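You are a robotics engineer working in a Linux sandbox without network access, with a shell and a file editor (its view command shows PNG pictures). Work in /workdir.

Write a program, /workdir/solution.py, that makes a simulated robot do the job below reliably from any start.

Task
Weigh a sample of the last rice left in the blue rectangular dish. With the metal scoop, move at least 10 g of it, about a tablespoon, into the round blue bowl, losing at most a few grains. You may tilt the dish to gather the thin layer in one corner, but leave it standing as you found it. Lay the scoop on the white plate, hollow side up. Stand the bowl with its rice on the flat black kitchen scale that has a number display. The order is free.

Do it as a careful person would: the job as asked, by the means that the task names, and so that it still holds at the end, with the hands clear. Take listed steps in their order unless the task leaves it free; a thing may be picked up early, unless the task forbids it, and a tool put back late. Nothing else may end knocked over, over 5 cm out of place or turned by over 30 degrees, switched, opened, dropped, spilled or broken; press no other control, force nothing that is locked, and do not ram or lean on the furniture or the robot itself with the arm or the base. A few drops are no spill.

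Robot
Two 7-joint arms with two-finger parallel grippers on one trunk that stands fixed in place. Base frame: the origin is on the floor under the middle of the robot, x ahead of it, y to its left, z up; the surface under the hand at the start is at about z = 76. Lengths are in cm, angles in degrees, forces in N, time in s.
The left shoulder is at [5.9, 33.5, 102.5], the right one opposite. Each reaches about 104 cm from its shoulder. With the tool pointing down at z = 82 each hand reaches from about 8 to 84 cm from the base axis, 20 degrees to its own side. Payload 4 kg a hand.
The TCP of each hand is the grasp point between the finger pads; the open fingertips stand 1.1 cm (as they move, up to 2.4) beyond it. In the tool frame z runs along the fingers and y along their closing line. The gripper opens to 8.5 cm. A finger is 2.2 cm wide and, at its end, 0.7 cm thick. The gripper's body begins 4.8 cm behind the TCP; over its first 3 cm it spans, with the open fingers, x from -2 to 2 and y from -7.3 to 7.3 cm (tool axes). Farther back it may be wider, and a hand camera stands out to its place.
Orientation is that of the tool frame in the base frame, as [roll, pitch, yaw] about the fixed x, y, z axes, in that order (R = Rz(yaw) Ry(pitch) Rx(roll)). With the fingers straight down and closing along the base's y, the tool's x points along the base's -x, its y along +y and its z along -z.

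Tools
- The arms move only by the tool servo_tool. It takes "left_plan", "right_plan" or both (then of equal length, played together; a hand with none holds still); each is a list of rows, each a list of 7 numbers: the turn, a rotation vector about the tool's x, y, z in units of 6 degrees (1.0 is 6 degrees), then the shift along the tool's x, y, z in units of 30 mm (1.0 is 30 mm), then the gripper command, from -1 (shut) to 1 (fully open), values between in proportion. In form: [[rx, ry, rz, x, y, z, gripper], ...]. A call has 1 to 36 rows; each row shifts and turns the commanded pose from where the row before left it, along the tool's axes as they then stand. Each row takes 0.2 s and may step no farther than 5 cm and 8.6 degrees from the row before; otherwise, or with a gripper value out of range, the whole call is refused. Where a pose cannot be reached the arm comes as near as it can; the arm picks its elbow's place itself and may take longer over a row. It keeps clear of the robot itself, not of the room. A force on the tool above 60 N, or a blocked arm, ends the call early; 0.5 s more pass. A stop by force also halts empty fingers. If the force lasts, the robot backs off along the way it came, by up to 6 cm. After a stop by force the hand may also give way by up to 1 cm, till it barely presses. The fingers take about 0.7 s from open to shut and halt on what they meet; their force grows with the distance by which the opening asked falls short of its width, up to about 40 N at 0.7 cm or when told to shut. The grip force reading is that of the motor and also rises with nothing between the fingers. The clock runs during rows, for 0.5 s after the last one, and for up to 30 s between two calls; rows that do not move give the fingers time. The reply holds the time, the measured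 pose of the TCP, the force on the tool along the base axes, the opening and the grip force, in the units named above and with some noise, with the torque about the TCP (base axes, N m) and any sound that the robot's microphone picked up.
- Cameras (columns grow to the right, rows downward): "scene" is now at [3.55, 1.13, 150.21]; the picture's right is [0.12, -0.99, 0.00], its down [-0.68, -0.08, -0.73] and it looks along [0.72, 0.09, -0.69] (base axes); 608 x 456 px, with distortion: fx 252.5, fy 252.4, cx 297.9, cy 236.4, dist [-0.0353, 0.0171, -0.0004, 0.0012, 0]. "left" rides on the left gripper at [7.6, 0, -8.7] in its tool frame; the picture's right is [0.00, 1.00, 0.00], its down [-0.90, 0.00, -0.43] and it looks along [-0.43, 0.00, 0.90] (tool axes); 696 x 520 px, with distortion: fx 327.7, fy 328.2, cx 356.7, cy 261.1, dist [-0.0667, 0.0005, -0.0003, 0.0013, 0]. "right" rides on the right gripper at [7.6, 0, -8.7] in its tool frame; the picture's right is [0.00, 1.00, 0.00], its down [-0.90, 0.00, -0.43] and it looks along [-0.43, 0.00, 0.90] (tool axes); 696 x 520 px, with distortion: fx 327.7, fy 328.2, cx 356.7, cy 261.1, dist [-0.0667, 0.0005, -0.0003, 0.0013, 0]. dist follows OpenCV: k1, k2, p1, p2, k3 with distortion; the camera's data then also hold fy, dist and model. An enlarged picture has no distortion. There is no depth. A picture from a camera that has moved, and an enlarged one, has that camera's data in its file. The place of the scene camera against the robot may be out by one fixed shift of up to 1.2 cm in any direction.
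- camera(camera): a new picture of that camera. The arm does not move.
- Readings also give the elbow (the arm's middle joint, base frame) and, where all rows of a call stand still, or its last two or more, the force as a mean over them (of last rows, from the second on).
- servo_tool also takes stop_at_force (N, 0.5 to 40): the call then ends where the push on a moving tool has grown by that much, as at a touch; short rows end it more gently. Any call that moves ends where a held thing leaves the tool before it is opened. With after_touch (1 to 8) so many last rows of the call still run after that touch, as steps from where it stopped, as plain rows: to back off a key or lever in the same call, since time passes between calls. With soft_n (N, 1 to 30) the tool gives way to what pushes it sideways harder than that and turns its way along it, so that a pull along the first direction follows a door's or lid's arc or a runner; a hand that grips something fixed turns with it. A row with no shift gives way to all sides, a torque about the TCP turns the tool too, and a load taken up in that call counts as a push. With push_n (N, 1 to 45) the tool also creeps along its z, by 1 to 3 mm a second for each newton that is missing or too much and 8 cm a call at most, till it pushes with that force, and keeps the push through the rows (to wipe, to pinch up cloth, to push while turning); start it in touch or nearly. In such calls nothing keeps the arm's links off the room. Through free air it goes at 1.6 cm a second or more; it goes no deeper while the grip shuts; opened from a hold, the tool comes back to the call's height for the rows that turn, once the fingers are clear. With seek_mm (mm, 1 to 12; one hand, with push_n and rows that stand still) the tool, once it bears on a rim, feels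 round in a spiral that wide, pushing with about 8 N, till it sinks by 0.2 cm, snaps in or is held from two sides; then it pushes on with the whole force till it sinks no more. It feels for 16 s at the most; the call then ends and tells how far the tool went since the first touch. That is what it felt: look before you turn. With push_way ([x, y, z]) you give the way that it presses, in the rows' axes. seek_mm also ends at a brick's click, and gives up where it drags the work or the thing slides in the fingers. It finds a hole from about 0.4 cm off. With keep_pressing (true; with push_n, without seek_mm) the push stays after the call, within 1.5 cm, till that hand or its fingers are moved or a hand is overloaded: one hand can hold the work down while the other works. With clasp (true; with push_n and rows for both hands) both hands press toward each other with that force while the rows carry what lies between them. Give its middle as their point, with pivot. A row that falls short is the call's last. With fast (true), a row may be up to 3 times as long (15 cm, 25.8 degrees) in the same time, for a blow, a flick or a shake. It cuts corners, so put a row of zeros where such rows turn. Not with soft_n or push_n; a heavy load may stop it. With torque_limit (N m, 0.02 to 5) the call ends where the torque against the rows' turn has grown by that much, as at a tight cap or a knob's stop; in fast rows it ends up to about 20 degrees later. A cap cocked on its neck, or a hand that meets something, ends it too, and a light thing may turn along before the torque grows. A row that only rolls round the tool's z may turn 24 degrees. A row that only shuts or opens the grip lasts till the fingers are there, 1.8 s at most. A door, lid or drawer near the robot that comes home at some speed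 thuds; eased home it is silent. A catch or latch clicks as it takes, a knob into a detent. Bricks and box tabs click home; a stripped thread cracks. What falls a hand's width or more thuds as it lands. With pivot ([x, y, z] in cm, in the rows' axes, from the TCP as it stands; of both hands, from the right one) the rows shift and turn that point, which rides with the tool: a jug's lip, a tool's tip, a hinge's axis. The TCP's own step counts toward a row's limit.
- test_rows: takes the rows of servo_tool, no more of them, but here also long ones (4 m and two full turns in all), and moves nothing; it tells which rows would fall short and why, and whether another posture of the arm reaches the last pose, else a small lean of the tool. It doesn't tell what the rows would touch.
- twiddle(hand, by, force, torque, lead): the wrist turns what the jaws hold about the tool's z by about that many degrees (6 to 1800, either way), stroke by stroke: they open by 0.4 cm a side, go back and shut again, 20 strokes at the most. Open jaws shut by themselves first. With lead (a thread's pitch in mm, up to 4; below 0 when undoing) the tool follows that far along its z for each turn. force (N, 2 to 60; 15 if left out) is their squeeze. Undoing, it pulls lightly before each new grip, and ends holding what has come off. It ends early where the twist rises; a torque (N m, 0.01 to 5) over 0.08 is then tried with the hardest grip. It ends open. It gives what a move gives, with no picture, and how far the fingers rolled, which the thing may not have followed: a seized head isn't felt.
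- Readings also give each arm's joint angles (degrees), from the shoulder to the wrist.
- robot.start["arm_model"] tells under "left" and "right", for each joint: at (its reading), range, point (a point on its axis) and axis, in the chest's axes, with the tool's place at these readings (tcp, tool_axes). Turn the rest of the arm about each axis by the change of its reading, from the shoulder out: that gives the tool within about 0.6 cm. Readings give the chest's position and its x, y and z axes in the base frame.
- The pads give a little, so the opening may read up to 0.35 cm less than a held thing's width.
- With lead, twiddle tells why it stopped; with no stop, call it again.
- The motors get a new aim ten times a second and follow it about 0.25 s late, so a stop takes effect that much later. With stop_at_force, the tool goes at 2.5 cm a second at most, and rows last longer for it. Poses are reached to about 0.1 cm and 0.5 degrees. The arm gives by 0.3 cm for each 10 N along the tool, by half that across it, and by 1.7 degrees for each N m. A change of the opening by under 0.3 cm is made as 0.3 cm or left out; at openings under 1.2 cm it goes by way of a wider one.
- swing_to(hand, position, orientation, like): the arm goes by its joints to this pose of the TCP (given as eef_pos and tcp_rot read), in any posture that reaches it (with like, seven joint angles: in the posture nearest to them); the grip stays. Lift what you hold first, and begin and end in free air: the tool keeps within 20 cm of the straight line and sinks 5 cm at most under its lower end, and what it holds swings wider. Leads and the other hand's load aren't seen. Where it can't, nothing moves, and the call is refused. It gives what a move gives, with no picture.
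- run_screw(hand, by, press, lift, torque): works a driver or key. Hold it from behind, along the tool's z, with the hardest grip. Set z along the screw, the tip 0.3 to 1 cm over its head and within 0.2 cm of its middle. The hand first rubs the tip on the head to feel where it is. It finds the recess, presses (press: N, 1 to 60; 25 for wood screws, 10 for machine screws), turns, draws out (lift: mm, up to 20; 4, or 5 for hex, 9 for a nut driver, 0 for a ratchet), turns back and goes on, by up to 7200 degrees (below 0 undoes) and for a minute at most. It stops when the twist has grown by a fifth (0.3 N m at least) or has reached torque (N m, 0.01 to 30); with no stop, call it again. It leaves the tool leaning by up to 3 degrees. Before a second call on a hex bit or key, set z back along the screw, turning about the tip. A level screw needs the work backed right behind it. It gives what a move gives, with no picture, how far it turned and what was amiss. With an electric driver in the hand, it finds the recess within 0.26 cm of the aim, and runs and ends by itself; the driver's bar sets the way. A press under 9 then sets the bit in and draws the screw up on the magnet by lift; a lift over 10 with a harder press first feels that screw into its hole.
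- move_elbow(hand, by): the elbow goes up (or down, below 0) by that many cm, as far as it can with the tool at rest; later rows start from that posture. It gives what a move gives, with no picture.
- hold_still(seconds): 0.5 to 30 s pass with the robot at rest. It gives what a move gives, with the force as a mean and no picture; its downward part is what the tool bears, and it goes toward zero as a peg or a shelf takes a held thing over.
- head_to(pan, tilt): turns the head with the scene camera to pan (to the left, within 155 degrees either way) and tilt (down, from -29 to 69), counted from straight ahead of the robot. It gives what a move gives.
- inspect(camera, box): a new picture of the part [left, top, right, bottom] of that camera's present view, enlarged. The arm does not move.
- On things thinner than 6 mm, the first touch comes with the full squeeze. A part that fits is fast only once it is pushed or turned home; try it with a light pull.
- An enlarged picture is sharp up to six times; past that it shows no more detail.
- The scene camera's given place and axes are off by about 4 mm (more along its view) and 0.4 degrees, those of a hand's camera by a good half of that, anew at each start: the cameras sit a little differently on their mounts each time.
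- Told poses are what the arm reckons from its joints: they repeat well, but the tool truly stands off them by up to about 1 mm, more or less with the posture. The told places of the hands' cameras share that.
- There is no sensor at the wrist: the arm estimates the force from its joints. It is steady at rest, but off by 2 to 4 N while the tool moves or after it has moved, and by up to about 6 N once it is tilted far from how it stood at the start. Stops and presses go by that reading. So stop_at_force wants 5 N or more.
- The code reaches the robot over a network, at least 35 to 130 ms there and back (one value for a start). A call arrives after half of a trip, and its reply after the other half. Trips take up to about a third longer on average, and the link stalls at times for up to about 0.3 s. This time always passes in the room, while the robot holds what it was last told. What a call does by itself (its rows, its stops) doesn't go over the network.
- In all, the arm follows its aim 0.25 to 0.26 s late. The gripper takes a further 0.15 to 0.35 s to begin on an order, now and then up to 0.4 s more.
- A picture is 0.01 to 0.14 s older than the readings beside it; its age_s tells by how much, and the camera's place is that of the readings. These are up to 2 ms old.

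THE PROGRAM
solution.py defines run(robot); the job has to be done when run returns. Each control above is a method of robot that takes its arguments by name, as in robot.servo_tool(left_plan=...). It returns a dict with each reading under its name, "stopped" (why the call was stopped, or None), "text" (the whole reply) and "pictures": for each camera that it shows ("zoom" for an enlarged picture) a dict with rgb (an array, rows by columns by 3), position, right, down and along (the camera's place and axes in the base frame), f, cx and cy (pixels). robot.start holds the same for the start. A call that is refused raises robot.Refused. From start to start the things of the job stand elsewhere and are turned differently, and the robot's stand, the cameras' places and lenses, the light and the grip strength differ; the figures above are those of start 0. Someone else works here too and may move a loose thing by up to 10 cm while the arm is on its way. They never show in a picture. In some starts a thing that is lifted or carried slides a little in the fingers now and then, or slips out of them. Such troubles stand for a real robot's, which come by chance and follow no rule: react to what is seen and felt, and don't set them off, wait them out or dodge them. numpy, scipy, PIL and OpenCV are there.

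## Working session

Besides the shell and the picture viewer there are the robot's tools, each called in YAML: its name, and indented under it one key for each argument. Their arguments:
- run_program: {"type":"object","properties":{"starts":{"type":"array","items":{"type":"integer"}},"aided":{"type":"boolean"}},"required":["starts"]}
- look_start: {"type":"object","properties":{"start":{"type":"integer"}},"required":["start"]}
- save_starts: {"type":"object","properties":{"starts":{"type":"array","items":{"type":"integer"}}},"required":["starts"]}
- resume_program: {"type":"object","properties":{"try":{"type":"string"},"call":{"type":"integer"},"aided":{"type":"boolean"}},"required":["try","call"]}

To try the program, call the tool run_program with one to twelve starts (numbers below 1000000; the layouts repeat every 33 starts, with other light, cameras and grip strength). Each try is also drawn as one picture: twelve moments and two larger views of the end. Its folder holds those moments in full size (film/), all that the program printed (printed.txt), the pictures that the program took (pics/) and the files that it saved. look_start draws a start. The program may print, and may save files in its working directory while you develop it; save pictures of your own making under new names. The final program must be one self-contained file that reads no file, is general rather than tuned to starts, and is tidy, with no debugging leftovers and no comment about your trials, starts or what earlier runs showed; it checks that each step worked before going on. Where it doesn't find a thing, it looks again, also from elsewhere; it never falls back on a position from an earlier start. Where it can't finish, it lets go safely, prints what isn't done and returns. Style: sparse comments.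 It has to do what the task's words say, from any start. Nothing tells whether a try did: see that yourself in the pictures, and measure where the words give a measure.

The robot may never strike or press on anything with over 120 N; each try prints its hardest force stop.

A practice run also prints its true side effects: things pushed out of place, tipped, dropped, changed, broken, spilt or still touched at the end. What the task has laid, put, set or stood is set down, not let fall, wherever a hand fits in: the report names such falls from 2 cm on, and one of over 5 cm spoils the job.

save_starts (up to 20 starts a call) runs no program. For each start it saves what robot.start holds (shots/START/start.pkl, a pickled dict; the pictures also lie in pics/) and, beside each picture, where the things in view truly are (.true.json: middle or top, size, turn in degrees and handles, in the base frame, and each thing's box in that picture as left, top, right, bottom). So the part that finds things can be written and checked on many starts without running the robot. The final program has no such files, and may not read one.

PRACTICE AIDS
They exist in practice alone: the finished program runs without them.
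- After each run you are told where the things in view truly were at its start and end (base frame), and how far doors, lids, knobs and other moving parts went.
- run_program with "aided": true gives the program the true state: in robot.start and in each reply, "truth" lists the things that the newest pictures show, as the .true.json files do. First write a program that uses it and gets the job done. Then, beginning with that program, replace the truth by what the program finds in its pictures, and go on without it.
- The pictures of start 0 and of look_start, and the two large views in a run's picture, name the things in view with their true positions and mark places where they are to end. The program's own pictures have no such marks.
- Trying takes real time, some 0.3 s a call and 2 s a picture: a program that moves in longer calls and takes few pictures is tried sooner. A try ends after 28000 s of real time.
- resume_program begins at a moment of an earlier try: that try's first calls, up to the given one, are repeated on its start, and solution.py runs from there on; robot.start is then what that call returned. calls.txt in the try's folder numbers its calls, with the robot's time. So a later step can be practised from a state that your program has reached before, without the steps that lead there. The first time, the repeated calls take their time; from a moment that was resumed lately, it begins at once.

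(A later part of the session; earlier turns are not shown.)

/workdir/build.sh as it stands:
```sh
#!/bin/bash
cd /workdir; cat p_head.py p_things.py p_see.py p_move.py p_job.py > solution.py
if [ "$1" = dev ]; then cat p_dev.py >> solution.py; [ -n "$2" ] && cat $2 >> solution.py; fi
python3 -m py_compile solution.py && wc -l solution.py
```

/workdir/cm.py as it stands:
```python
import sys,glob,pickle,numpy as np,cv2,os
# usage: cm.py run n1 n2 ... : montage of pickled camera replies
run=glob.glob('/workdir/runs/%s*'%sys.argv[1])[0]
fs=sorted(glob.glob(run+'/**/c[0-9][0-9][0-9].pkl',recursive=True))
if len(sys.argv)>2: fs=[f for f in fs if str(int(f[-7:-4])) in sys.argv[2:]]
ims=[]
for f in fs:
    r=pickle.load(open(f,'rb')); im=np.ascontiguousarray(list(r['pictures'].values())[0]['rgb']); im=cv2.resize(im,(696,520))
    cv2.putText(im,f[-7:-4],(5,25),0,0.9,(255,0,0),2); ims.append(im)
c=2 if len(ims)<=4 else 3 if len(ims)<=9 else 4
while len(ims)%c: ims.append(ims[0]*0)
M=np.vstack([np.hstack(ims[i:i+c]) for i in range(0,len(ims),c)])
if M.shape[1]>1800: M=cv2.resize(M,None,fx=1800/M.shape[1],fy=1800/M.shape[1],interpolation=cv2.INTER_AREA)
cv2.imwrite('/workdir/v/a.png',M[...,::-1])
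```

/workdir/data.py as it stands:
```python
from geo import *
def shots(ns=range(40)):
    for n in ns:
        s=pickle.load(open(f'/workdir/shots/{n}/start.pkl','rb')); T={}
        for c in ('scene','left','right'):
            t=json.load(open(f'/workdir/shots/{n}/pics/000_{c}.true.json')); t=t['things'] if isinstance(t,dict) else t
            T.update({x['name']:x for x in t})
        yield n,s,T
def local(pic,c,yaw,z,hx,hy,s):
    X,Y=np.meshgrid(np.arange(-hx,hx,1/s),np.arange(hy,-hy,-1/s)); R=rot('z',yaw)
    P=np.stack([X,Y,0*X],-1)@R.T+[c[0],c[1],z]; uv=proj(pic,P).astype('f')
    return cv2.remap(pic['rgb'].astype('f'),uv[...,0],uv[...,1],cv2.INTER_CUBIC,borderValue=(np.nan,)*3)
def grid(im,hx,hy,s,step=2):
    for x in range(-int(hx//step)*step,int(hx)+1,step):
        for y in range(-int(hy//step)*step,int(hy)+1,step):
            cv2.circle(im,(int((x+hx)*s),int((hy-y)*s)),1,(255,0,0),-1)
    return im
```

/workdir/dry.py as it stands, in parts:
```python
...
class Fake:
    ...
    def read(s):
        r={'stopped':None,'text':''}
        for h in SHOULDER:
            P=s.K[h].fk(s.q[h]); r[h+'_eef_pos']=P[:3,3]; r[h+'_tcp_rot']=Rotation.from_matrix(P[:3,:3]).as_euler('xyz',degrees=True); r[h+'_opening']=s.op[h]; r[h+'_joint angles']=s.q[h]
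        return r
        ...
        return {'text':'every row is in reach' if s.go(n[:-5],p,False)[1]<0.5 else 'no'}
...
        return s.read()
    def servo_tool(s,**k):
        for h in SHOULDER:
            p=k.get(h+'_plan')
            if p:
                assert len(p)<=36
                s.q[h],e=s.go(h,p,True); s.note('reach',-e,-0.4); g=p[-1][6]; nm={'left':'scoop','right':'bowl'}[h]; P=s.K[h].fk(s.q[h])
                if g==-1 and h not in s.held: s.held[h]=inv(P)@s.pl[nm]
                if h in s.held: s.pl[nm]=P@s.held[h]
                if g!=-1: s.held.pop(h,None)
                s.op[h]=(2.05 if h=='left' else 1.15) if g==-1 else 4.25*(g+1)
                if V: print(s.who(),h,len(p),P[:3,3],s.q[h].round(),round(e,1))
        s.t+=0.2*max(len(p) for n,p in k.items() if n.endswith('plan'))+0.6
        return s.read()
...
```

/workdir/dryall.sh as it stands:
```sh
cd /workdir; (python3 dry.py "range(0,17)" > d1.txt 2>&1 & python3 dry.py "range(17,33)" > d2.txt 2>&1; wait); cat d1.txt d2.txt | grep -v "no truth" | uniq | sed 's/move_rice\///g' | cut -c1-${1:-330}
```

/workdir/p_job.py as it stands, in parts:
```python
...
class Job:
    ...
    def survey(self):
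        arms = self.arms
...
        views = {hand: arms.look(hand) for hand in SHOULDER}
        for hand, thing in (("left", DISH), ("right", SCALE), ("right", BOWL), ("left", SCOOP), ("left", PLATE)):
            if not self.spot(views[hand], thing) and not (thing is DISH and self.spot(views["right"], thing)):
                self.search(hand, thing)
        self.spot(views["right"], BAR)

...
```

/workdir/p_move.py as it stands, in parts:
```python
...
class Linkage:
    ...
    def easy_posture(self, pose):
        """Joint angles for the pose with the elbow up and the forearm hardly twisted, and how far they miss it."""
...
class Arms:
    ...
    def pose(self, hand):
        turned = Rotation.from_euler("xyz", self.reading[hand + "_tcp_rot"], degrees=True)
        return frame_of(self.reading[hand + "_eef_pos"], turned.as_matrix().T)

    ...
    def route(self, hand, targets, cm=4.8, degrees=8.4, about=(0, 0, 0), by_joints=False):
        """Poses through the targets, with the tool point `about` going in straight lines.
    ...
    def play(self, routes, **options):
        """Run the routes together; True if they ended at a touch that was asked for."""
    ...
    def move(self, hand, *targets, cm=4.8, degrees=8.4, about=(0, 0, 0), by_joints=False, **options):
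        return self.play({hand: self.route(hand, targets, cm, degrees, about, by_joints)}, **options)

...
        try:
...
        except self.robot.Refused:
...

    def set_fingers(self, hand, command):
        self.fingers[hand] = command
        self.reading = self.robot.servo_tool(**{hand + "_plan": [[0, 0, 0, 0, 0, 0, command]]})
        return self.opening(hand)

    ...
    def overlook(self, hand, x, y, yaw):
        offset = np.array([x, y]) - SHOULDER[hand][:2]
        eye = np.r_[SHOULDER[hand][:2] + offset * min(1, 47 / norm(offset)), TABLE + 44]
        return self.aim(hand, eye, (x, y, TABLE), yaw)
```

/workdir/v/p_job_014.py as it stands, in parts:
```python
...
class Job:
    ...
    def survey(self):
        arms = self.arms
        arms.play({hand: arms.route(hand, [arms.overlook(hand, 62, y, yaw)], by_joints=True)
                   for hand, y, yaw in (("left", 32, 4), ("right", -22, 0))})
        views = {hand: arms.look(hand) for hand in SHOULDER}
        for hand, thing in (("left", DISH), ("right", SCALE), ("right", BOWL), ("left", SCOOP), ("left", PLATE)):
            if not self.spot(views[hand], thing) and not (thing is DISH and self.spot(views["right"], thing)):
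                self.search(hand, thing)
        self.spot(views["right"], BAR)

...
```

```bash
cd /workdir && python3 - <<'EOF'
def sub(fn, a, b, n=1):
    s=open(fn).read(); assert s.count(a)==n, (fn, a[:60], s.count(a)); open(fn,'w').write(s.replace(a,b))
sub('p_move.py', '''    def set_fingers(self''', '''    def unwind(self, hand, pose):
        """Take an empty hand to the pose in the easy posture, whatever posture the arm is in."""
        angles = Rotation.from_matrix(pose[:3, :3]).as_euler("xyz", degrees=True)
        try:
            self.reading = self.robot.swing_to(hand=hand, position=pose[:3, 3].tolist(), orientation=angles.tolist(),
                                               like=self.linkage[hand].easy_posture(pose)[0].tolist())
        except self.robot.Refused:
            self.move(hand, pose)

    def set_fingers(self''')
sub('p_job.py', '''        arms.play({hand: arms.route(hand, [arms.overlook(hand, 62, y, yaw)], by_joints=True)
                   for hand, y, yaw in (("left", 32, 4), ("right", -22, 0))})
''', '''        arms.unwind("left", arms.overlook("left", 62, 32, 10))
        arms.unwind("right", arms.overlook("right", 62, -22, 0))
''')
sub('dry.py', '''    def servo_tool(s,**k):''', '''    def swing_to(s,hand,position,orientation,like):
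        s.q[hand]=np.array(like); s.t+=3
        return s.read()
    def servo_tool(s,**k):''')
EOF
./build.sh && time bash dryall.sh 400
```

```text
1130 solution.py
== 0 scoop [59.7 30.4] 15 dish [59.  7.] bowl [ 55.5 -20.1] plate [62.5 54.8] bar [66.1 -7. ]
   t=97 
== 1 scoop [67.2 31.3] -178 dish [59. 12.] bowl [ 53.8 -12.1] plate [60.5 54.4] bar [66.1 -2. ]
   t=112 turn_scoop_round/close_on_scoop j7 left 0.0; take_scoop/turn_scoop_round j7 left 0.3; turn_scoop_round/lay_scoop_at j7 left 0.8; take_scoop/close_on_scoop j5 left 42.0; take_scoop/close_on_scoop j7 left 0.1; take_scoop j5 left 44.5; dig/hover j5 left 72.8
== 2 scoop [64.3 31.7] 111 dish [59.  7.] bowl [ 55.1 -21.6] plate [63.2 58.3] bar [66.1 -7. ]
   t=116 lay_scoop/put_scoop_down j5 left 66.5
== 3 scoop [57.8 21.6] 0 dish [59.  2.] bowl [ 60. -23.] plate [58.9 45.7] bar [ 66.1 -12. ]
   t=96 
== 4 scoop [67.8 16.6] 0 dish [67.1 -4.4] bowl [ 66.  -31.7] plate [74.1 37.8] bar [ 74.1 -18.4]
   t=100 pour/tip_out j5 left 26.1; lay_scoop/hover j5 left 65.2; lay_scoop/put_scoop_down j5 left 50.0
== 5 scoop [65.6 30.7] -155 dish [59.  7.] bowl [ 61.8 -22.2] plate [60.2 56. ] bar [66.1 -7. ]
   t=110 
== 6 scoop [57.8 26.6] 0 dish [59.  7.] bowl [ 60.9 -23. ] plate [64.5 45.2] bar [66.1 -7. ]
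   t=95 
== 7 scoop [57.8 21.6] 0 dish [59.  2.] bowl [ 53.1 -20.6] plate [58.9 53. ] bar [ 66.1 -12. ]
   t=95 
== 8 scoop [57.8 31.6] 0 dish [59. 12.] bowl [ 54.5 -13.9] plate [58.4 57. ] bar [66.1 -2. ]
   t=94 
== 9 scoop [53.4 28. ] 2 dish [59.  7.] bowl [ 55.8 -19.8] plate [62.  49.1] bar [66.1 -7. ]
   t=111 take_scoop/close_on_scoop j7 left 0.7; take_scoop/close_on_scoop j5 left 71.5; take_scoop j5 left 74.4; lay_scoop/put_scoop_down j5 left 68.5
== 10 scoop [57.8 26.6] 0 dish [59.3  4.7] bowl [ 53.6 -18.7] plate [55.4 46.8] bar [66.1 -7. ]
   t=94 
== 11 scoop [57.8 26.6] 0 dish [59.  7.] bowl [ 58.4 -18. ] plate [59.9 52.6] bar [66.1 -7. ]
   t=95 
== 12 scoop [57.8 31.6] 0 dish [59. 12.] bowl [ 54.7 -14.5] plate [57.1 51.8] bar [66.1 -2. ]
   t=94 
== 13 scoop [57.8 26.6] 0 dish [59.  7.] bowl [ 58.6 -19.6] plate [60.4 55.6] bar [66.1 -7. ]
   t=96 
== 14 scoop [57.8 26.6] 0 dish [59.  7.] bowl [ 57.9 -21.9] plate [57.2 52.7] bar [66.1 -7. ]
   t=95 
== 15 scoop [62.  41.6] 5 dish [59. 12.] bowl [ 60.5 -15.3] plate [59.5 66.4] bar [66.1 -2. ]
   t=97 
== 16 scoop [57.8 21.6] 0 dish [59.  2.] bowl [ 58. -24.] plate [58. 41.] bar [ 66.1 -12. ]
   t=95 
== 17 scoop [64.2 23.9] -5 dish [61.  -1.2] bowl [ 65.5 -26.5] plate [66.2 45.2] bar [ 68.  -15.2]
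   t=99 pour/tip_out scoop-bar 1.1; pour/tip_out bend 12.5
== 18 scoop [64.3 33.4] 167 dish [59. 12.] bowl [ 55.7 -14.2] plate [58.1 54.9] bar [66.1 -2. ]
   t=120 take_scoop/close_on_scoop j5 left 42.2; take_scoop/close_on_scoop j7 left 0.5; take_scoop j5 left 44.7; dig/hover j5 left 73.0
== 19 scoop [57.8 26.6] 0 dish [59.  7.] bowl [ 56.3 -20.6] plate [61.7 46.5] bar [66.1 -7. ]
   t=95 
== 20 scoop [59.1 28.4] 4 dish [59.  7.] bowl [ 57.7 -22.4] plate [63.  45.6] bar [66.1 -7. ]
   t=95 
== 21 scoop [57.8 26.6] 0 dish [59.  7.] bowl [ 54.3 -20.6] plate [57.7 57.9] bar [66.1 -7. ]
   t=95 
== 22 scoop [57.8 31.6] 0 dish [59. 12.] bowl [ 60.7 -12.9] plate [63.8 57.9] bar [66.1 -2. ]
   t=95 
== 23 scoop [57.8 21.6] 0 dish [59.  2.] bowl [ 53.9 -23.3] plate [65.1 53.3] bar [ 66.1 -12. ]
   t=102 lay_scoop/hover bend 8.4; search/view_from_above bend 1.8
== 24 scoop [58.7 39.6] -159 dish [59. 12.] bowl [ 56.2 -12.9] plate [57.3 61.8] bar [66.1 -2. ]
   t=110 lay_scoop/put_scoop_down j5 left 73.7
== 25 scoop [57.8 31.6] 0 dish [59. 12.] bowl [ 58.  -17.4] plate [58.5 51.8] bar [66.1 -2. ]
   t=94 
== 26 scoop [57.8 31.6] 0 dish [59. 12.] bowl [ 58. -14.] plate [62.9 52.4] bar [66.1 -2. ]
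   t=94 
== 27 scoop [62.8 21.6] 0 dish [64.  2.] bowl [ 65.1 -27.4] plate [65.8 44.8] bar [ 71. -12.]
   t=96 pour/tip_out j5 left 66.6
== 28 scoop [57.8 21.6] 0 dish [59.  2.] bowl [ 53.6 -21.9] plate [61.1 51.3] bar [ 66.1 -12. ]
   t=95 
== 29 scoop [57.8 26.6] 0 dish [59.  7.] bowl [ 57.8 -22.9] plate [59.3 57.2] bar [66.1 -7. ]
   t=95 
== 30 scoop [63.5 26.3] -8 dish [64.  2.] bowl [ 62.9 -22.9] plate [70.3 46.1] bar [ 71.1 -12. ]
   t=95 
== 31 scoop [62.2 38.2] -124 dish [59.  7.] bowl [ 53.6 -16.3] plate [57.8 59.8] bar [66. -7.]
   t=108 lay_scoop/put_scoop_down j5 left 70.9
== 32 scoop [61.2 23. ] -169 dish [59.  2.] bowl [ 62.  -19.7] plate [59.1 52.7] bar [ 66.1 -12. ]
   t=111 take_scoop/close_on_scoop j5 left 65.2; take_scoop/close_on_scoop j7 left 0.8; take_scoop j5 left 68.2
real	0m27.096s
user	0m51.604s
sys	0m0.328s
```

```bash
cd /workdir && python3 dry.py "[1]" v | cut -c1-150 | head -18; ./build.sh dev
```

```text
== 1 scoop [67.2 31.3] -178 dish [59. 12.] bowl [ 53.8 -12.1] plate [60.5 54.4] bar [66.1 -2. ]
turn_scoop_round/close_on_scoop left 9 [69.1 31.  83.7] [  0.  55.  -3.  58.   3.  67. 175.] 0.0
turn_scoop_round/close_on_scoop right 9 [ 48.2 -32.5 110.4] [-17.  14.   8.  88. -34.  85. 143.] 0.0
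turn_scoop_round/close_on_scoop left 4 [69.1 31.  78.7] [  0.  58.  -3.  61.   3.  61. 174.] 0.0
turn_scoop_round/close_on_scoop left 1 [69.1 31.  78.7] [  0.  58.  -3.  61.   3.  61. 174.] 0
take_scoop/turn_scoop_round left 4 [69.1 31.  87.8] [  0.  52.  -4.  55.   3.  72. 175.] 0.0
turn_scoop_round/lay_scoop_at left 2 [61.2 31.  87.8] [ -0.  42.  -4.  78.   3.  61. 174.] 0.0
turn_scoop_round/lay_scoop_at left 24 [56.2 36.8 87.8] [ 18.  39.  37.  90. -26.  60.  46.] 0.0
lay_scoop_at/put_scoop_down left 4 [56.2 36.8 80.8] [ 16.  45.  34.  94. -31.  51.  50.] 0.0
lay_scoop_at/put_scoop_down left 5 [56.2 36.8 78.8] [ 15.  47.  33.  95. -32.  48.  51.] 0.0
lay_scoop_at/put_scoop_down left 1 [56.2 36.8 78.8] [ 15.  47.  33.  95. -32.  48.  51.] 0
lay_scoop_at/put_scoop_down left 5 [56.2 36.8 90.8] [ 19.  37.  38.  88. -24.  64.  45.] 0.0
take_scoop/close_on_scoop left 14 [55.1 37.2 83.6] [ -15.   42.   15.  137. -129.   58.  170.] 0.0
take_scoop/close_on_scoop right 14 [ 48.2 -32.5 110.4] [-17.  14.   8.  88. -34.  85. 143.] 0.0
take_scoop/close_on_scoop left 4 [55.1 37.2 78.6] [ -13.   52.   17.  136. -133.   66.  175.] 0.0
take_scoop/close_on_scoop left 1 [55.1 37.2 78.6] [ -13.   52.   17.  136. -133.   66.  175.] 0
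move_rice/take_scoop left 5 [55.4 37.2 91.6] [ -13.   27.   17.  134. -116.   47.  153.] 0.0
dig/hover left 13 [58.4 25.9 97.6] [  2.  31.  18.  86. -41.  70. 126.] 0.0
1194 solution.py
```

run_program:
  starts: [1]
  aided: true

```text
start 1: the program ran to its end; ended at 162 s after 91 calls; force stops 0; side effects: none; picture: runs/016_start1/film.png
truly, at the start (base frame, cm): flour scoop middle [65.0, 30.8, 78.1], turned 2.0 degrees; oven dish middle [59.0, 12.0, 79.0], turned 90.0 degrees; cereal bowl middle [53.8, -12.1, 79.4], turned 1.0 degrees; side plate middle [60.5, 54.4, 77.0], turned -17.0 degrees; sandwich press switch middle [70.7, -13.0, 78.8], turned to -7.0 degrees (shut -7.0, open 7.0); kitchen scale tare button middle [56.2, -41.5, 77.9], slid to -0.0 (shut 0.0, open 0.2); kitchen scale middle [64.8, -36.0, 76.9], turned -90.0 degrees; slow cooker heat dial middle [76.1, 46.0, 81.2], turned to 210.0 degrees (shut 210.0, open 0.0); sandwich press plate middle [82.1, -2.0, 85.3], turned to -0.0 degrees (shut 0.0, open 100.0)
truly, at the end (base frame, cm): flour scoop middle [58.3, 57.1, 78.9], turned 169.0 degrees; oven dish middle [59.0, 12.0, 79.0], turned 90.0 degrees; cereal bowl middle [66.9, -36.1, 81.2], turned 3.0 degrees; side plate middle [60.6, 56.1, 77.0], turned -15.0 degrees; kitchen scale pan top [66.6, -36.0, 77.8], turned -90.0 degrees; kitchen scale tare button middle [56.2, -41.5, 77.9], slid to -0.0 (shut 0.0, open 0.2); kitchen scale middle [64.8, -36.0, 76.9], turned -90.0 degrees; rice tub middle [84.8, -36.0, 82.0], turned -90.0 degrees; slow cooker heat dial middle [76.1, 46.0, 81.2], turned to 210.0 degrees (shut 210.0, open 0.0); induction plate heat dial middle [66.7, 86.0, 79.7], turned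 to 210.0 degrees (shut 210.0, open 0.0); sandwich press switch middle [70.7, -13.0, 78.8], turned to -7.0 degrees (shut -7.0, open 7.0)
truly, parts that move: sandwich press switch turns from -7 (shut) to 7 (open) degrees: -7 at the start, -7 to -7 on the way, -7 at the end; kitchen scale tare button slides from 0 (shut) to 2 (open) mm: -0 at the start, -0 to -0 on the way, -0 at the end; slow cooker heat dial turns from 210 (shut) to 0 (open) degrees: 210 at the start, 210 to 210 on the way, 210 at the end; sandwich press plate turns from 0 (shut) to 100 (open) degrees: -0 at the start, -0 to -0 on the way, -0 at the end; induction plate heat dial turns from 210 (shut) to 0 (open) degrees: 210 at the start, 210 to 210 on the way, 210 at the end
96] 0 ('err', array([0.07, 0.14]), 1.0, 0)
    spot bowl True [ 53.86 -11.94]
    find scale 0.88 seen 0.65 [ 64.85 -35.5 ] 1 ('err', array([0.05, 0.5 ]), -90.0, 0)
    spot scale True [ 64.85 -35.5 ]
    find sandwich press handle 0.90 seen 1.00 [66.08 -1.63] -1 
    spot sandwich press handle True [66.09 -1.68]
#78 t=144.0  right rows=7 [45.01, -11.89, 87.4] F [-0.7, 0.8, 0.8] op 4.93 0.0 [49, 23, 18, 117, 4, 25, 53] 
#79 take_bowl {'camera': 'right'}
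    find bowl 0.93 seen 0.84 [ 53.86 -12.  ] 0 ('err', array([0.06, 0.1 ]), 1.0, 0)
    spot bowl True [ 53.81 -12.09]
#80 t=146.3  right rows=4 [46.78, -11.87, 81.76] F [0.5, 0.6, 0.8] op 4.93 0.1 [44, 31, 15, 118, 2, 16, 55] 
#81 t=147.7 take_bowl/set_fingers right rows=1 [46.75, -11.9, 81.79] F [1.3, -0.1, 1.7] op 1.2 36.7 [45, 31, 15, 118, 2, 15, 54] 
#82 t=150.1  right rows=5 [46.86, -11.93, 86.25] F [0.7, 0.5, -4.2] op 1.2 37.4 [53, 25, 24, 121, 7, 15, 50] 
#83 t=154.3  right rows=14 [59.49, -35.21, 86.42] F [0.4, -0.2, -4.3] op 1.2 36.7 [-9, 30, -8, 110, 9, 15, 84] 
#84 look_past_bowl {'camera': 'right'}
    heldbowl 0.85 [ 67.02 -35.26  84.67] [-5.35  0.6 ] {'name': 'cereal bowl', 'centre': [66.9, -35.2, 84.8], 'size': [15.0, 14.8, 6.8], 'yaw': 3.0, 'tilt': 5, 'foot_top_z': [80.6, 89.0]}
    find scale 0.85 seen 0.60 [ 65.11 -36.13] -1 ('err', array([ 0.31, -0.13]), -90.0, 0)
    spot scale True [ 65.09 -36.06]
#85 t=155.8  right rows=2 [59.58, -35.94, 84.74] F [1.4, -0.2, -2.3] op 1.2 36.8 [-12, 34, -11, 104, 8, 23, 87] 
#86 t=157.2  right rows=3 [59.63, -36.07, 83.46] F [1.3, -0.2, -0.1] op 1.2 36.6 [-11, 35, -9, 106, 9, 20, 85] 
#87 t=158.6 put_bowl_down/set_fingers right rows=1 [59.62, -36.09, 83.36] F [1.1, -0.2, 1.1] op 4.93 0.0 [-11, 35, -9, 106, 9, 20, 85] 
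#88 t=160.0  right rows=3 [55.71, -36.24, 94.76] F [0.9, 1.5, -0.7] op 4.93 0.1 [-16, 20, -15, 105, 5, 36, 89] 
#89 t=161.6  right rows=4 [57.97, -41.23, 111.23] F [-0.1, 0.7, -1.0] op 4.93 0.0 [-29, 22, -21, 70, -2, 76, 123] 
#90 view_from_above {'camera': 'right'}
    find bowl 0.76 seen 1.00 [ 67.7  -35.81] 0 ('err', array([0.8 , 0.29]), 3.0, 0)
    find bowl 1.00 seen 1.00 [ 67.27 -36.05] 0 ('err', array([0.37, 0.05]), 3.0, 0)
    find bowl 1.00 seen 1.00 [ 66.9  -36.03] 0 ('err', array([0.  , 0.07]), 3.0, 0)
    spot bowl True [ 67.27 -36.05]
    find scale 0.88 seen 0.77 [ 65.01 -35.9 ] -0 ('err', array([0.21, 0.1 ]), -90.0, 0)
    spot scale True [ 65.02 -35.95]
END
#91 <module>/run {'camera': 'scene', 'box': [330, 130, 608, 338]}
```

```bash
cd /workdir && cut -c1-185 runs/016_start1/printed.txt | sed 's/array//g' | head -165
```

```text
#1 swing_to clock: 2.3
left_eef_pos: [60.67, 33.16, 111.51]
left_tcp_rot: [-177.8, 1.8, -170.3]
left_ft_force: [0.0, 0.7, -1.6]
left_torque: [-0.21, -0.02, -0.11]
left_opening: 8.51
left_gripper_force: 0.2
left_j
#2 swing_to clock: 5.0
left_eef_pos: [60.65, 33.24, 111.57]
left_tcp_rot: [-177.8, 1.9, -170.3]
left_ft_force: [0.3, 0.4, 1.5]
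left_torque: [-0.12, 0.06, -0.01]
left_opening: 8.51
left_gripper_force: 0.0
left_joi
#3 survey {'camera': 'left'}
#4 survey {'camera': 'right'}
    find dish 0.94 seen 1.00 [58.79 11.68] 90 ('err', ([-0.21, -0.32]), 90.0, 0)
    spot dish True [58.79 11.68]
    find scale 0.98 seen 1.00 [ 64.76 -35.72] 0 ('err', ([-0.04,  0.28]), -90.0, 0)
    spot scale True [ 64.76 -35.72]
    find bowl 0.84 seen 1.00 [ 53.86 -11.93] 0 ('err', ([0.06, 0.17]), 1.0, 0)
    spot bowl True [ 53.86 -11.93]
    find scoop 0.95 seen 1.00 [64.82 29.83] 180 ('err', ([-0.18, -0.97]), 2.0, 0)
    spot scoop True [67.07 30.26]
    find plate 0.56 seen 0.95 [77.92 23.43] 0 ('err', ([ 17.42, -30.97]), -17.0, 0)
    spot plate True [77.92 23.43]
    find sandwich press handle 0.80 seen 1.00 [66.05 -1.82] -0 
    spot sandwich press handle True [66.05 -1.82]
#5 t=8.8 close_on_scoop left rows=9 [68.92, 29.85, 83.77] F [1.0, 0.5, -0.9] op 4.93 0.1 [-2, 55, -13, 58, 11, 67, 170] 
#5 t=8.8 close_on_scoop right rows=9 [48.23, -32.5, 110.38] F [-0.2, -0.3, -1.0] op 8.51 0.1 [-18, 14, 5, 88, -33, 84, 142] 
#6 close_on_scoop {'camera': 'left'}
    find scoop 0.91 seen 0.77 [64.98 30.71] -179 ('err', ([-0.02, -0.09]), 2.0, 0)
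    spot scoop True [67.22 31.21]
#7 t=12.0  left rows=4 [69.14, 31.04, 78.72] F [0.0, 0.1, 1.3] op 4.93 0.1 [-3, 58, -12, 60, 12, 62, 170] 
#8 t=13.9 close_on_scoop/set_fingers left rows=1 [69.13, 31.05, 78.76] F [-0.3, 0.4, 1.9] op 1.73 36.5 [-3, 58, -12, 60, 12, 62, 170] 
#9 t=15.3  left rows=4 [69.06, 31.01, 87.7] F [-0.2, 1.3, -3.2] op 1.73 36.6 [-4, 53, -14, 55, 11, 72, 170] 
#10 t=16.3  left rows=2 [61.03, 31.0, 87.74] F [-0.5, 1.5, -0.2] op 1.73 37.1 [-8, 42, -18, 78, 14, 61, 166] 
#11 t=22.0  left rows=25 [56.05, 43.97, 87.77] F [-2.4, 0.7, -1.1] op 1.73 37.2 [-2, 38, 20, 85, -17, 61, 47] 
#12 t=23.4  left rows=4 [55.91, 44.03, 80.81] F [0.5, 1.3, -0.9] op 1.73 36.9 [-4, 44, 17, 89, -19, 51, 50] 
#13 t=25.0  left rows=5 [56.04, 43.78, 79.16] F [-2.9, -2.3, 6.1] op 1.73 36.8 [-4, 45, 16, 90, -20, 48, 50] 
#14 t=27.3 put_scoop_down/set_fingers left rows=1 [56.1, 43.71, 79.41] F [-1.0, 0.4, 2.5] op 4.88 0.1 [-3, 45, 17, 90, -20, 48, 49] 
#15 t=28.9  left rows=5 [55.93, 44.31, 90.25] F [1.0, -1.1, 0.0] op 4.88 0.1 [-3, 36, 18, 83, -15, 64, 46] 
#16 t=32.9 close_on_scoop left rows=13 [54.91, 44.3, 83.45] F [1.3, 1.6, -3.0] op 4.88 0.1 [-36, 42, 0, 129, -117, 48, 170] 
#16 t=32.9 close_on_scoop right rows=13 [48.2, -32.4, 110.3] F [-1.2, -0.1, -2.3] op 8.51 0.1 [-18, 14, 5, 88, -33, 84, 142] 
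#17 close_on_scoop {'camera': 'left'}
    find scoop 0.84 seen 0.85 [60.17 42.58] -23 ('err', ([ 0.17, -0.02]), 157.0, 7)
    spot scoop True [57.72 43.13]
#18 t=35.8  left rows=4 [54.97, 44.36, 78.88] F [-0.4, 1.3, 0.8] op 4.88 0.0 [-34, 50, 4, 127, -116, 54, 176] 
#19 t=37.2 close_on_scoop/set_fingers left rows=1 [54.96, 44.39, 78.66] F [0.9, 2.5, -1.6] op 2.03 36.1 [-34, 50, 4, 127, -116, 53, 175] 
#20 look_past_scoop {'camera': 'left'}
    held 0.86 [ 0.22 -0.09  0.12] [ 9.   0.1 -1.3] lip [70.18 37.68 76.12] ('err', ([-0.01, -0.14,  0.07]), ([ 0.01, -0.07,  0.22]), [60.0, 42.3, 78.2])
    grain 0.2
#21 t=39.4  left rows=5 [55.18, 44.48, 91.8] F [1.4, 1.9, -2.0] op 2.03 35.8 [-35, 28, 3, 125, -96, 45, 146] 
#22 t=42.5  left rows=12 [58.14, 25.95, 97.67] F [0.5, 0.2, -0.5] op 2.03 36.3 [-4, 35, 5, 76, -30, 77, 104] 
#23 look_past_scoop {'camera': 'left'}
    held 0.84 [-0.1  -0.   -0.16] [-0.2 -1.1  0.1] lip [58.25 11.71 88.7 ] ('err', ([-0.17,  0.03,  0.03]), ([-0.05,  0.02,  0.03]), [58.4, 21.1, 95.0])
    grain 0.5
    find dish 0.71 seen 0.49 [59.09 11.75] 90 ('err', ([ 0.09, -0.25]), 90.0, 0)
    spot dish True [59.08 11.74]
#24 t=44.3  left rows=3 [58.87, 25.11, 92.15] F [-0.6, 1.0, -2.5] op 2.03 36.4 [10, 37, 12, 77, -17, 69, 92] 
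#25 t=49.3  left rows=22 [58.67, 19.5, 86.03] F [0.5, 0.3, -1.9] op 2.03 35.5 [-11, 49, -5, 84, -42, 64, 118] 
#26 t=51.1  left rows=6 [58.58, 20.2, 93.62] F [0.7, 1.4, -2.2] op 2.03 35.7 [-11, 42, -5, 80, -40, 71, 112] 
#27 look_past_scoop {'camera': 'left'}
    held 0.79 [ 0.03  0.05 -0.02] [-0.6 -0.6 -0.2] lip [58.32  4.08 88.75] ('err', ([-0.1 , -0.06,  0.02]), ([-0.02,  0.03,  0.03]), [58.7, 14.9, 92.3])
    grain 10.0
#28 t=54.1  left rows=9 [55.25, 2.75, 93.6] F [-0.6, -0.2, -0.8] op 2.03 36.3 [4, 40, -9, 85, -43, 58, 103] 
#29 look_past_scoop {'camera': 'left'}
    held 0.77 [ 0.42  0.18 -0.43] [-6.1 -5.8 -2.6] lip [ 53.28 -13.9   89.71] ('err', ([-0.12, -0.46,  0.04]), ([ 0.27, -0.32, -0.66]), [55.0, -2.5, 92.2])
    grain 15.6
#30 hover {'camera': 'right'}
    find bowl 0.71 seen 0.72 [ 54.   -11.92] 0 ('err', ([0.2 , 0.18]), 1.0, 0)
    spot bowl True [ 53.96 -11.91]
#31 t=60.2  left rows=24 [54.44, -6.22, 96.35] F [0.0, 1.1, -0.7] op 2.03 36.2 [24, 46, 17, 81, -74, 78, -55] 
#32 t=62.6  left rows=9 [55.11, 1.06, 95.24] F [2.7, 3.0, -2.4] op 2.03 35.4 [4, 63, 5, 83, -85, 98, -29] 
#33 look_past_scoop {'camera': 'left'}
    held 0.76 [ 0.11  0.04 -0.16] [-2.  -1.2 -0.2] lip [ 54.13 -13.07  85.25] ('err', ([ 0.1 , -0.46, -0.34]), ([-0.54, -0.8 ,  0.25]), [54.3, -3.4, 92.2])
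    grain 4.1
#34 t=65.2  left rows=4 [54.52, -6.05, 104.18] F [2.8, 1.5, -1.1] op 2.03 36.1 [22, 42, 16, 75, -70, 84, -64] 
#35 t=71.3  left rows=23 [55.93, 25.73, 98.69] F [0.9, -0.1, -2.5] op 2.03 35.7 [2, 25, 8, 88, -25, 64, 105] 
#36 look_past_scoop {'camera': 'left'}
    held 0.83 [-0.38 -0.34  0.78] [9.9 7.8 3. ] lip [57.25 12.92 87.83] ('err', ([-0.14, -0.15,  0.08]), ([-0.1 , -0.18,  0.19]), [56.5, 21.4, 95.4])
    grain 0.3
    find dish 0.58 seen 0.29 [59.01 11.75] 89 ('err', ([ 0.01, -0.25]), 90.0, 0)
    spot dish False 
#37 t=73.3  left rows=3 [50.54, 20.74, 109.78] F [0.8, -2.1, -2.3] op 2.03 36.2 [13, 8, 8, 90, -16, 65, 81] 
#38 look_past_scoop {'camera': 'left'}
    held 0.86 [ 0.1  -0.14 -0.34] [-6.5 -1.9  0.9] lip [54.6   8.58 98.62] ('err', ([-0.11, -0.14, -0.19]), ([-0.13,  0.01, -0.2 ]), [52.0, 16.7, 106.4])
    grain 0.9
    find dish 0.38 seen 0.64 [81.76  1.12] 88 ('err', ([ 22.76, -10.88]), 90.0, 0)
    spot dish False 
#39 t=75.3  left rows=3 [53.15, 34.3, 109.97] F [-0.3, 0.3, -2.1] op 2.03 35.7 [2, 15, 16, 80, -17, 77, 96] 
#40 look_past_scoop {'camera': 'left'}
    held 0.85 [-0.01  0.07  0.2 ] [ 4.1  1.7 -0.7] lip [56.46 23.27 97.59] ('err', ([-0.05, -0.15, -0.12]), ([ 0.02, -0.15,  0.01]), [54.3, 30.5, 106.3])
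    grain 0.0
    find dish 0.49 seen 0.19 [59.05 13.61] 90 ('err', ([0.05, 1.61]), 90.0, 0)
    spot dish False 
#41 t=78.6  left rows=6 [46.6, 9.83, 109.38] F [0.9, 1.9, -3.7] op 2.03 35.9 [22, 3, 1, 102, -18, 49, 72] 
#42 look_past_scoop {'camera': 'left'}
    held 0.87 [-0.16 -0.02  0.22] [-0.1  0.7  0.7] lip [ 51.61  -3.39 100.34] ('err', ([-0.13, -0.15,  0.13]), ([-0.14, -0.16,  0.22]), [48.3, 5.4, 106.7])
    grain 0.3
    find dish 0.47 seen 0.33 [61.02 -4.86] -3 ('err', ([  2.02, -16.86]), 90.0, 0)
    spot dish False 
#43 t=81.3  left rows=3 [53.19, 22.37, 109.96] F [0.7, 1.4, -3.6] op 2.03 35.9 [10, 6, 9, 97, -21, 54, 90] 
#44 look_past_scoop {'camera': 'left'}
    held 0.81 [ 0.05 -0.08 -0.16] [-0.8 -0.5  0.2] lip [ 59.08  10.12 100.05] ('err', ([-0.2, -0.1, -0. ]), ([-0.27, -0.14, -0.01]), [55.2, 18.2, 107.0])
    grain 0.2
    find dish 0.71 seen 0.38 [59.   11.82] 90 ('err', ([ 0.  , -0.18]), 90.0, 0)
    spot dish True [58.99 11.76]
#45 t=84.1  left rows=4 [56.33, 25.93, 97.66] F [-0.5, 1.1, -1.3] op 2.03 36.1 [-2, 32, 8, 80, -31, 76, 109] 
#46 look_past_scoop {'camera': 'left'}
    held 0.82 [-0.04 -0.03  0.05] [-0.   0.6  0.3] lip [56.13 11.87 88.43] ('err', ([-0.18, -0.08,  0.09]), ([-0.2 , -0.06,  0.23]), [56.4, 21.2, 94.9])
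    grain 0.2
    find dish 0.73 seen 0.51 [59.07 11.74] 90 ('err', ([ 0.07, -0.26]), 90.0, 0)
    spot dish True [59.07 11.73]
#47 t=85.7  left rows=3 [56.44, 25.25, 92.06] F [0.5, -0.9, -1.7] op 2.03 35.9 [11, 34, 13, 84, -18, 65, 96] 
#48 t=90.9  left rows=22 [56.56, 19.52, 86.0] F [0.6, 0.0, -0.9] op 2.03 35.5 [-11, 46, -5, 90, -44, 61, 125] 
#49 t=92.6  left rows=5 [56.42, 20.34, 93.47] F [3.2, -0.4, -2.9] op 2.03 35.8 [-11, 39, -3, 87, -43, 69, 118] 
#50 look_past_scoop {'camera': 'left'}
    held 0.82 [0.11 0.16 0.02] [ 1.9 -0.1 -1.3] lip [56.08  4.17 88.64] ('err', ([-0.15, -0.1 ,  0.1 ]), ([-0.04, -0.12,  0.15]), [56.5, 15.0, 92.2])
    grain 9.4
#51 t=95.6  left rows=9 [55.23, 2.95, 93.38] F [1.4, 0.8, -2.5] op 2.03 36.4 [5, 40, -7, 85, -45, 59, 106] 
#52 look_past_scoop {'camera': 'left'}
    held 0.79 [-0.01  0.05  0.02] [-0.4 -0.  -0.5] lip [ 53.87 -13.16  88.54] ('err', ([-0.12, -0.18,  0.12]), ([ 0.01, -0.12,  0.18]), [55.0, -2.3, 92.1])
    grain 8.9
#53 hover {'camera': 'right'}
    find bowl 0.70 seen 0.72 [ 54.01 -11.91] 0 ('err', ([0.21, 0.19]), 1.0, 0)
    spot bowl True [ 53.99 -11.91]
#54 t=101.5  left rows=23 [53.99, -6.96, 96.16] F [1.6, 0.2, -1.2] op 2.03 35.8 [28, 41, 18, 87, -72, 67, -60] 
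#55 t=103.9  left rows=9 [54.62, 0.37, 95.63] F [0.9, 2.3, -2.6] op 2.03 36.3 [7, 55, 8, 93, -88, 91, -30] 
#56 look_past_scoop {'camera': 'left'}
    held 0.78 [-0.05 -0.04  0.11] [0.1 0.5 0.6] lip [ 53.88 -13.04  85.52] ('err', ([ 0.08,  0.13, -0.2 ]), ([ 0.03,  0.28, -0.24]), [54.3, -3.8, 92.1])
    grain 0.0
#57 t=106.5  left rows=4 [54.09, -6.9, 104.06] F [-0.3, 1.2, -0.7] op 2.03 35.3 [31, 35, 22, 82, -68, 72, -70] 
#58 t=112.1  left rows=21 [58.06, 30.43, 96.68] F [-1.0, 2.1, -1.5] op 2.03 35.9 [-10, 37, 7, 75, -34, 80, 113] 
#59 rice_in_bowl {'camera': 'right'}
    find bowl 0.81 seen 1.00 [ 54.   -11.89] 0 ('err', ([0.2 , 0.21]), 1.0, 0)
    spot bowl True [ 53.94 -11.9 ]
#60 rice_in_bowl/enlarge {'camera': 'right', 'box': [252, 82, 471, 246]}
    grain 50.9
#61 t=116.9  left rows=17 [69.86, 23.84, 89.74] F [-0.1, 1.4, -2.6] op 2.03 36.0 [-11, 40, -26, 114, -20, -26, 14] 
#62 look_past_scoop {'camera': 'left'}
    held 0.84 [-0.65 -0.31  1.08] [4.1 3.3 0.6] lip [85.63 23.32 87.46] ('err', ([-0.65, -0.21,  1.06]), ([-0.71, -0.16,  1.51]), [75.3, 23.9, 89.2])
    grain 0.0
    find plate 0.32 seen 0.34 [68.81 35.53] 0 ('err', ([  8.11, -20.47]), -14.0, 0)
    spot plate False 
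#63 t=118.1  left rows=1 [69.85, 23.83, 91.97] F [0.7, -0.3, -3.7] op 2.03 35.6 [-11, 36, -25, 113, -22, -22, 14] 
#64 t=121.2  left rows=11 [56.64, 32.12, 110.7] F [0.9, -0.1, -2.0] op 2.03 36.1 [-60, 14, -62, 96, -1, 45, 87] 
#65 look_past_scoop {'camera': 'left'}
    held 0.87 [ 0.76  0.14 -1.18] [-3.6 -3.7 -0.1] lip [ 64.13  20.57 100.92] ('err', ([-0.11, -0.2 , -0.01]), ([-0.19, -0.22,  0.09]), [59.1, 28.2, 107.8])
    grain 0.0
    find plate 0.43 seen 0.20 [81.6  49.96] 0 ('err', ([20.9 , -6.04]), -14.0, 0)
    spot plate False 
#66 t=123.3  left rows=4 [56.9, 43.75, 111.33] F [0.1, -1.0, -2.9] op 2.03 35.4 [-67, 18, -59, 90, 2, 51, 97] 
#67 look_past_scoop {'camera': 'left'}
    held 0.79 [ 0.    0.03 -0.11] [-1.3 -0.5 -0. ] lip [ 64.46  33.47 100.31] ('err', ([-0.1 , -0.11, -0.07]), ([-0.12, -0.13,  0.02]), [59.4, 40.2, 108.0])
    grain 0.0
    find plate 0.66 seen 0.36 [60.7  55.87] 0 ('err', ([ 0.  , -0.13]), -14.0, 0)
    spot plate True [60.7  55.87]
#68 t=127.0  left rows=11 [52.76, 57.77, 89.66] F [-0.6, 1.5, -1.5] op 2.03 35.8 [-89, 52, -55, 112, -31, 15, 85] 
#69 look_past_scoop {'camera': 'left'}
    held 0.83 [-0.    0.04  0.16] [ 0.3  1.  -0.5] lip [69.01 54.34 86.88] ('err', ([ 0.07, -0.14,  0.19]), ([-0.02, -0.02,  0.28]), [58.1, 56.9, 89.0])
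    grain 0.1
    find plate 0.70 seen 0.37 [60.98 55.9 ] 0 ('err', ([ 0.28, -0.1 ]), -14.0, 0)
```

View /workdir/runs/016_start1/film.png

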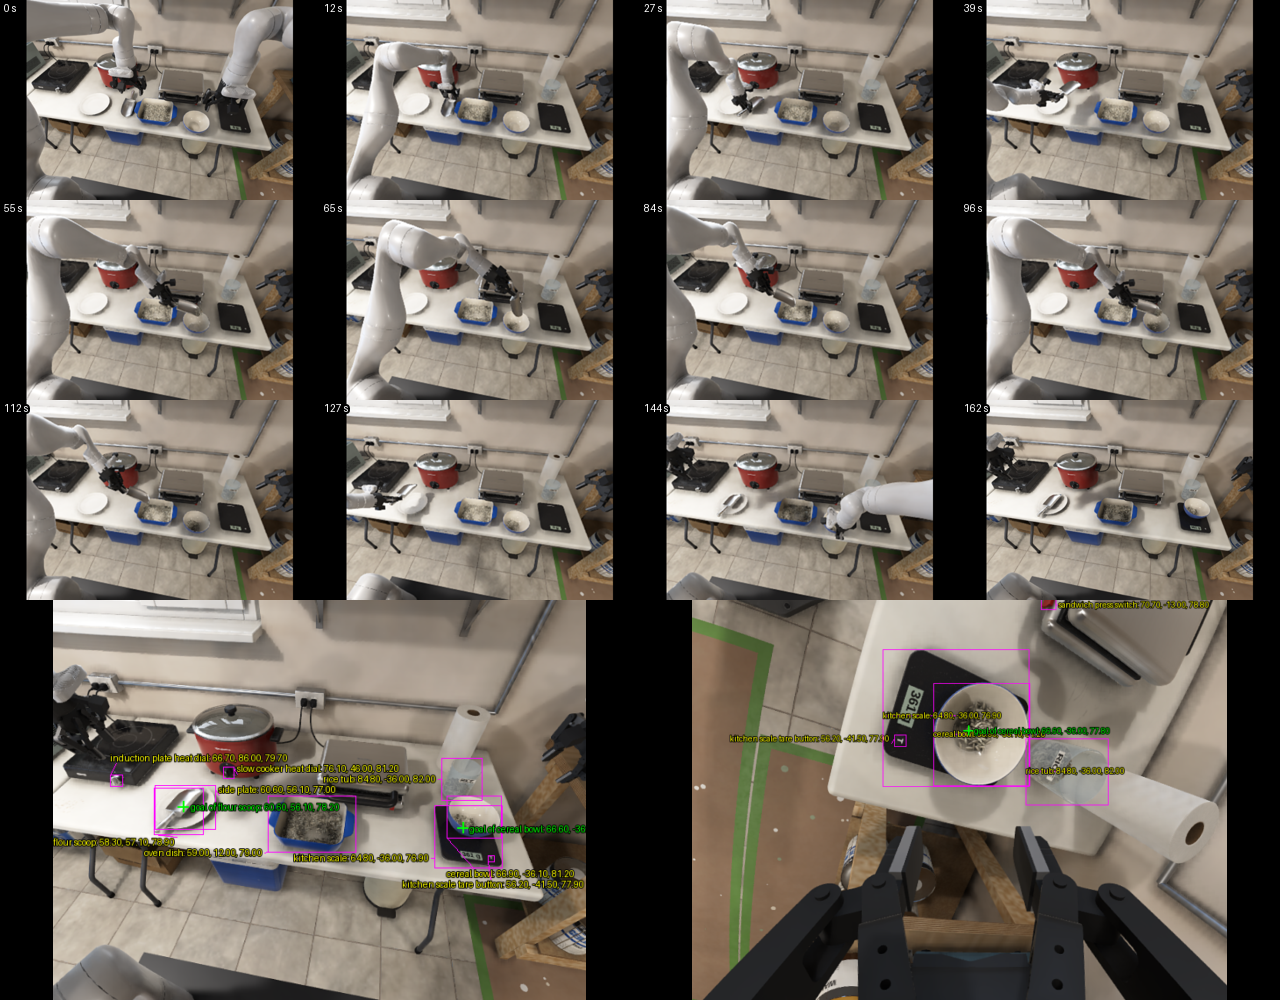

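```bash
cd /workdir && python3 cm.py 016 3 29 30 33 36 38 59 60 62; sed -n 166,185p runs/016_start1/printed.txt | cut -c1-185
```

```text
    spot plate True [60.89 55.86]
#70 t=129.1  left rows=4 [53.1, 57.72, 81.7] F [0.8, 3.0, -2.4] op 2.03 36.1 [-89, 66, -55, 113, -26, 6, 91] 
#71 t=130.7  left rows=5 [53.13, 57.7, 79.75] F [2.1, 2.0, -1.4] op 2.03 35.6 [-89, 69, -55, 112, -24, 4, 92] 
#72 t=131.9 put_scoop_down/set_fingers left rows=1 [53.16, 57.63, 79.72] F [2.3, 0.2, -0.2] op 4.88 0.0 [-89, 70, -55, 113, -24, 3, 92] 
#73 t=133.7  left rows=5 [53.06, 57.74, 91.67] F [1.5, 1.4, -2.1] op 4.93 0.0 [-90, 50, -56, 111, -32, 17, 84] 
#74 t=136.8  left rows=12 [49.25, 59.98, 110.67] F [1.2, 0.4, -1.0] op 4.93 0.0 [-65, 29, -49, 66, 13, 84, 103] 
#75 view_from_above {'camera': 'left'}
    find scoop 0.82 seen 1.00 [58.66 56.46] -6 ('err', array([ 0.36, -0.64]), 169.0, 4)
    find scoop 0.90 seen 1.00 [58.6  56.28] -7 ('err', array([ 0.3 , -0.82]), 169.0, 4)
    find scoop 0.88 seen 1.00 [57.25 56.06] -9 ('err', array([-1.05, -1.04]), 169.0, 4)
    find scoop 0.80 seen 1.00 [56.52 56.01] -7 ('err', array([-1.78, -1.09]), 169.0, 4)
    find scoop 0.78 seen 1.00 [58.51 56.39] -11 ('err', array([ 0.21, -0.71]), 169.0, 4)
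    find scoop 0.85 seen 1.00 [57.45 56.08] -9 ('err', array([-0.85, -1.02]), 169.0, 4)
    spot scoop True [56.31 56.12]
    find plate 0.69 seen 0.78 [60.67 55.86] 0 ('err', array([ 0.07, -0.24]), -15.0, 0)
    spot plate True [60.7  55.87]
#76 t=141.3  right rows=4 [52.0, -19.49, 110.16] F [0.7, 1.4, -1.2] op 4.93 0.1 [8, 18, 0, 74, -11, 81, 103] 
#77 view_from_above {'camera': 'right'}
    find bowl 0.96 seen 1.00 [ 53.87 -11.96] 0 ('err', array([0.07, 0.14]), 1.0, 0)
    spot bowl True [ 53.86 -11.94]
```

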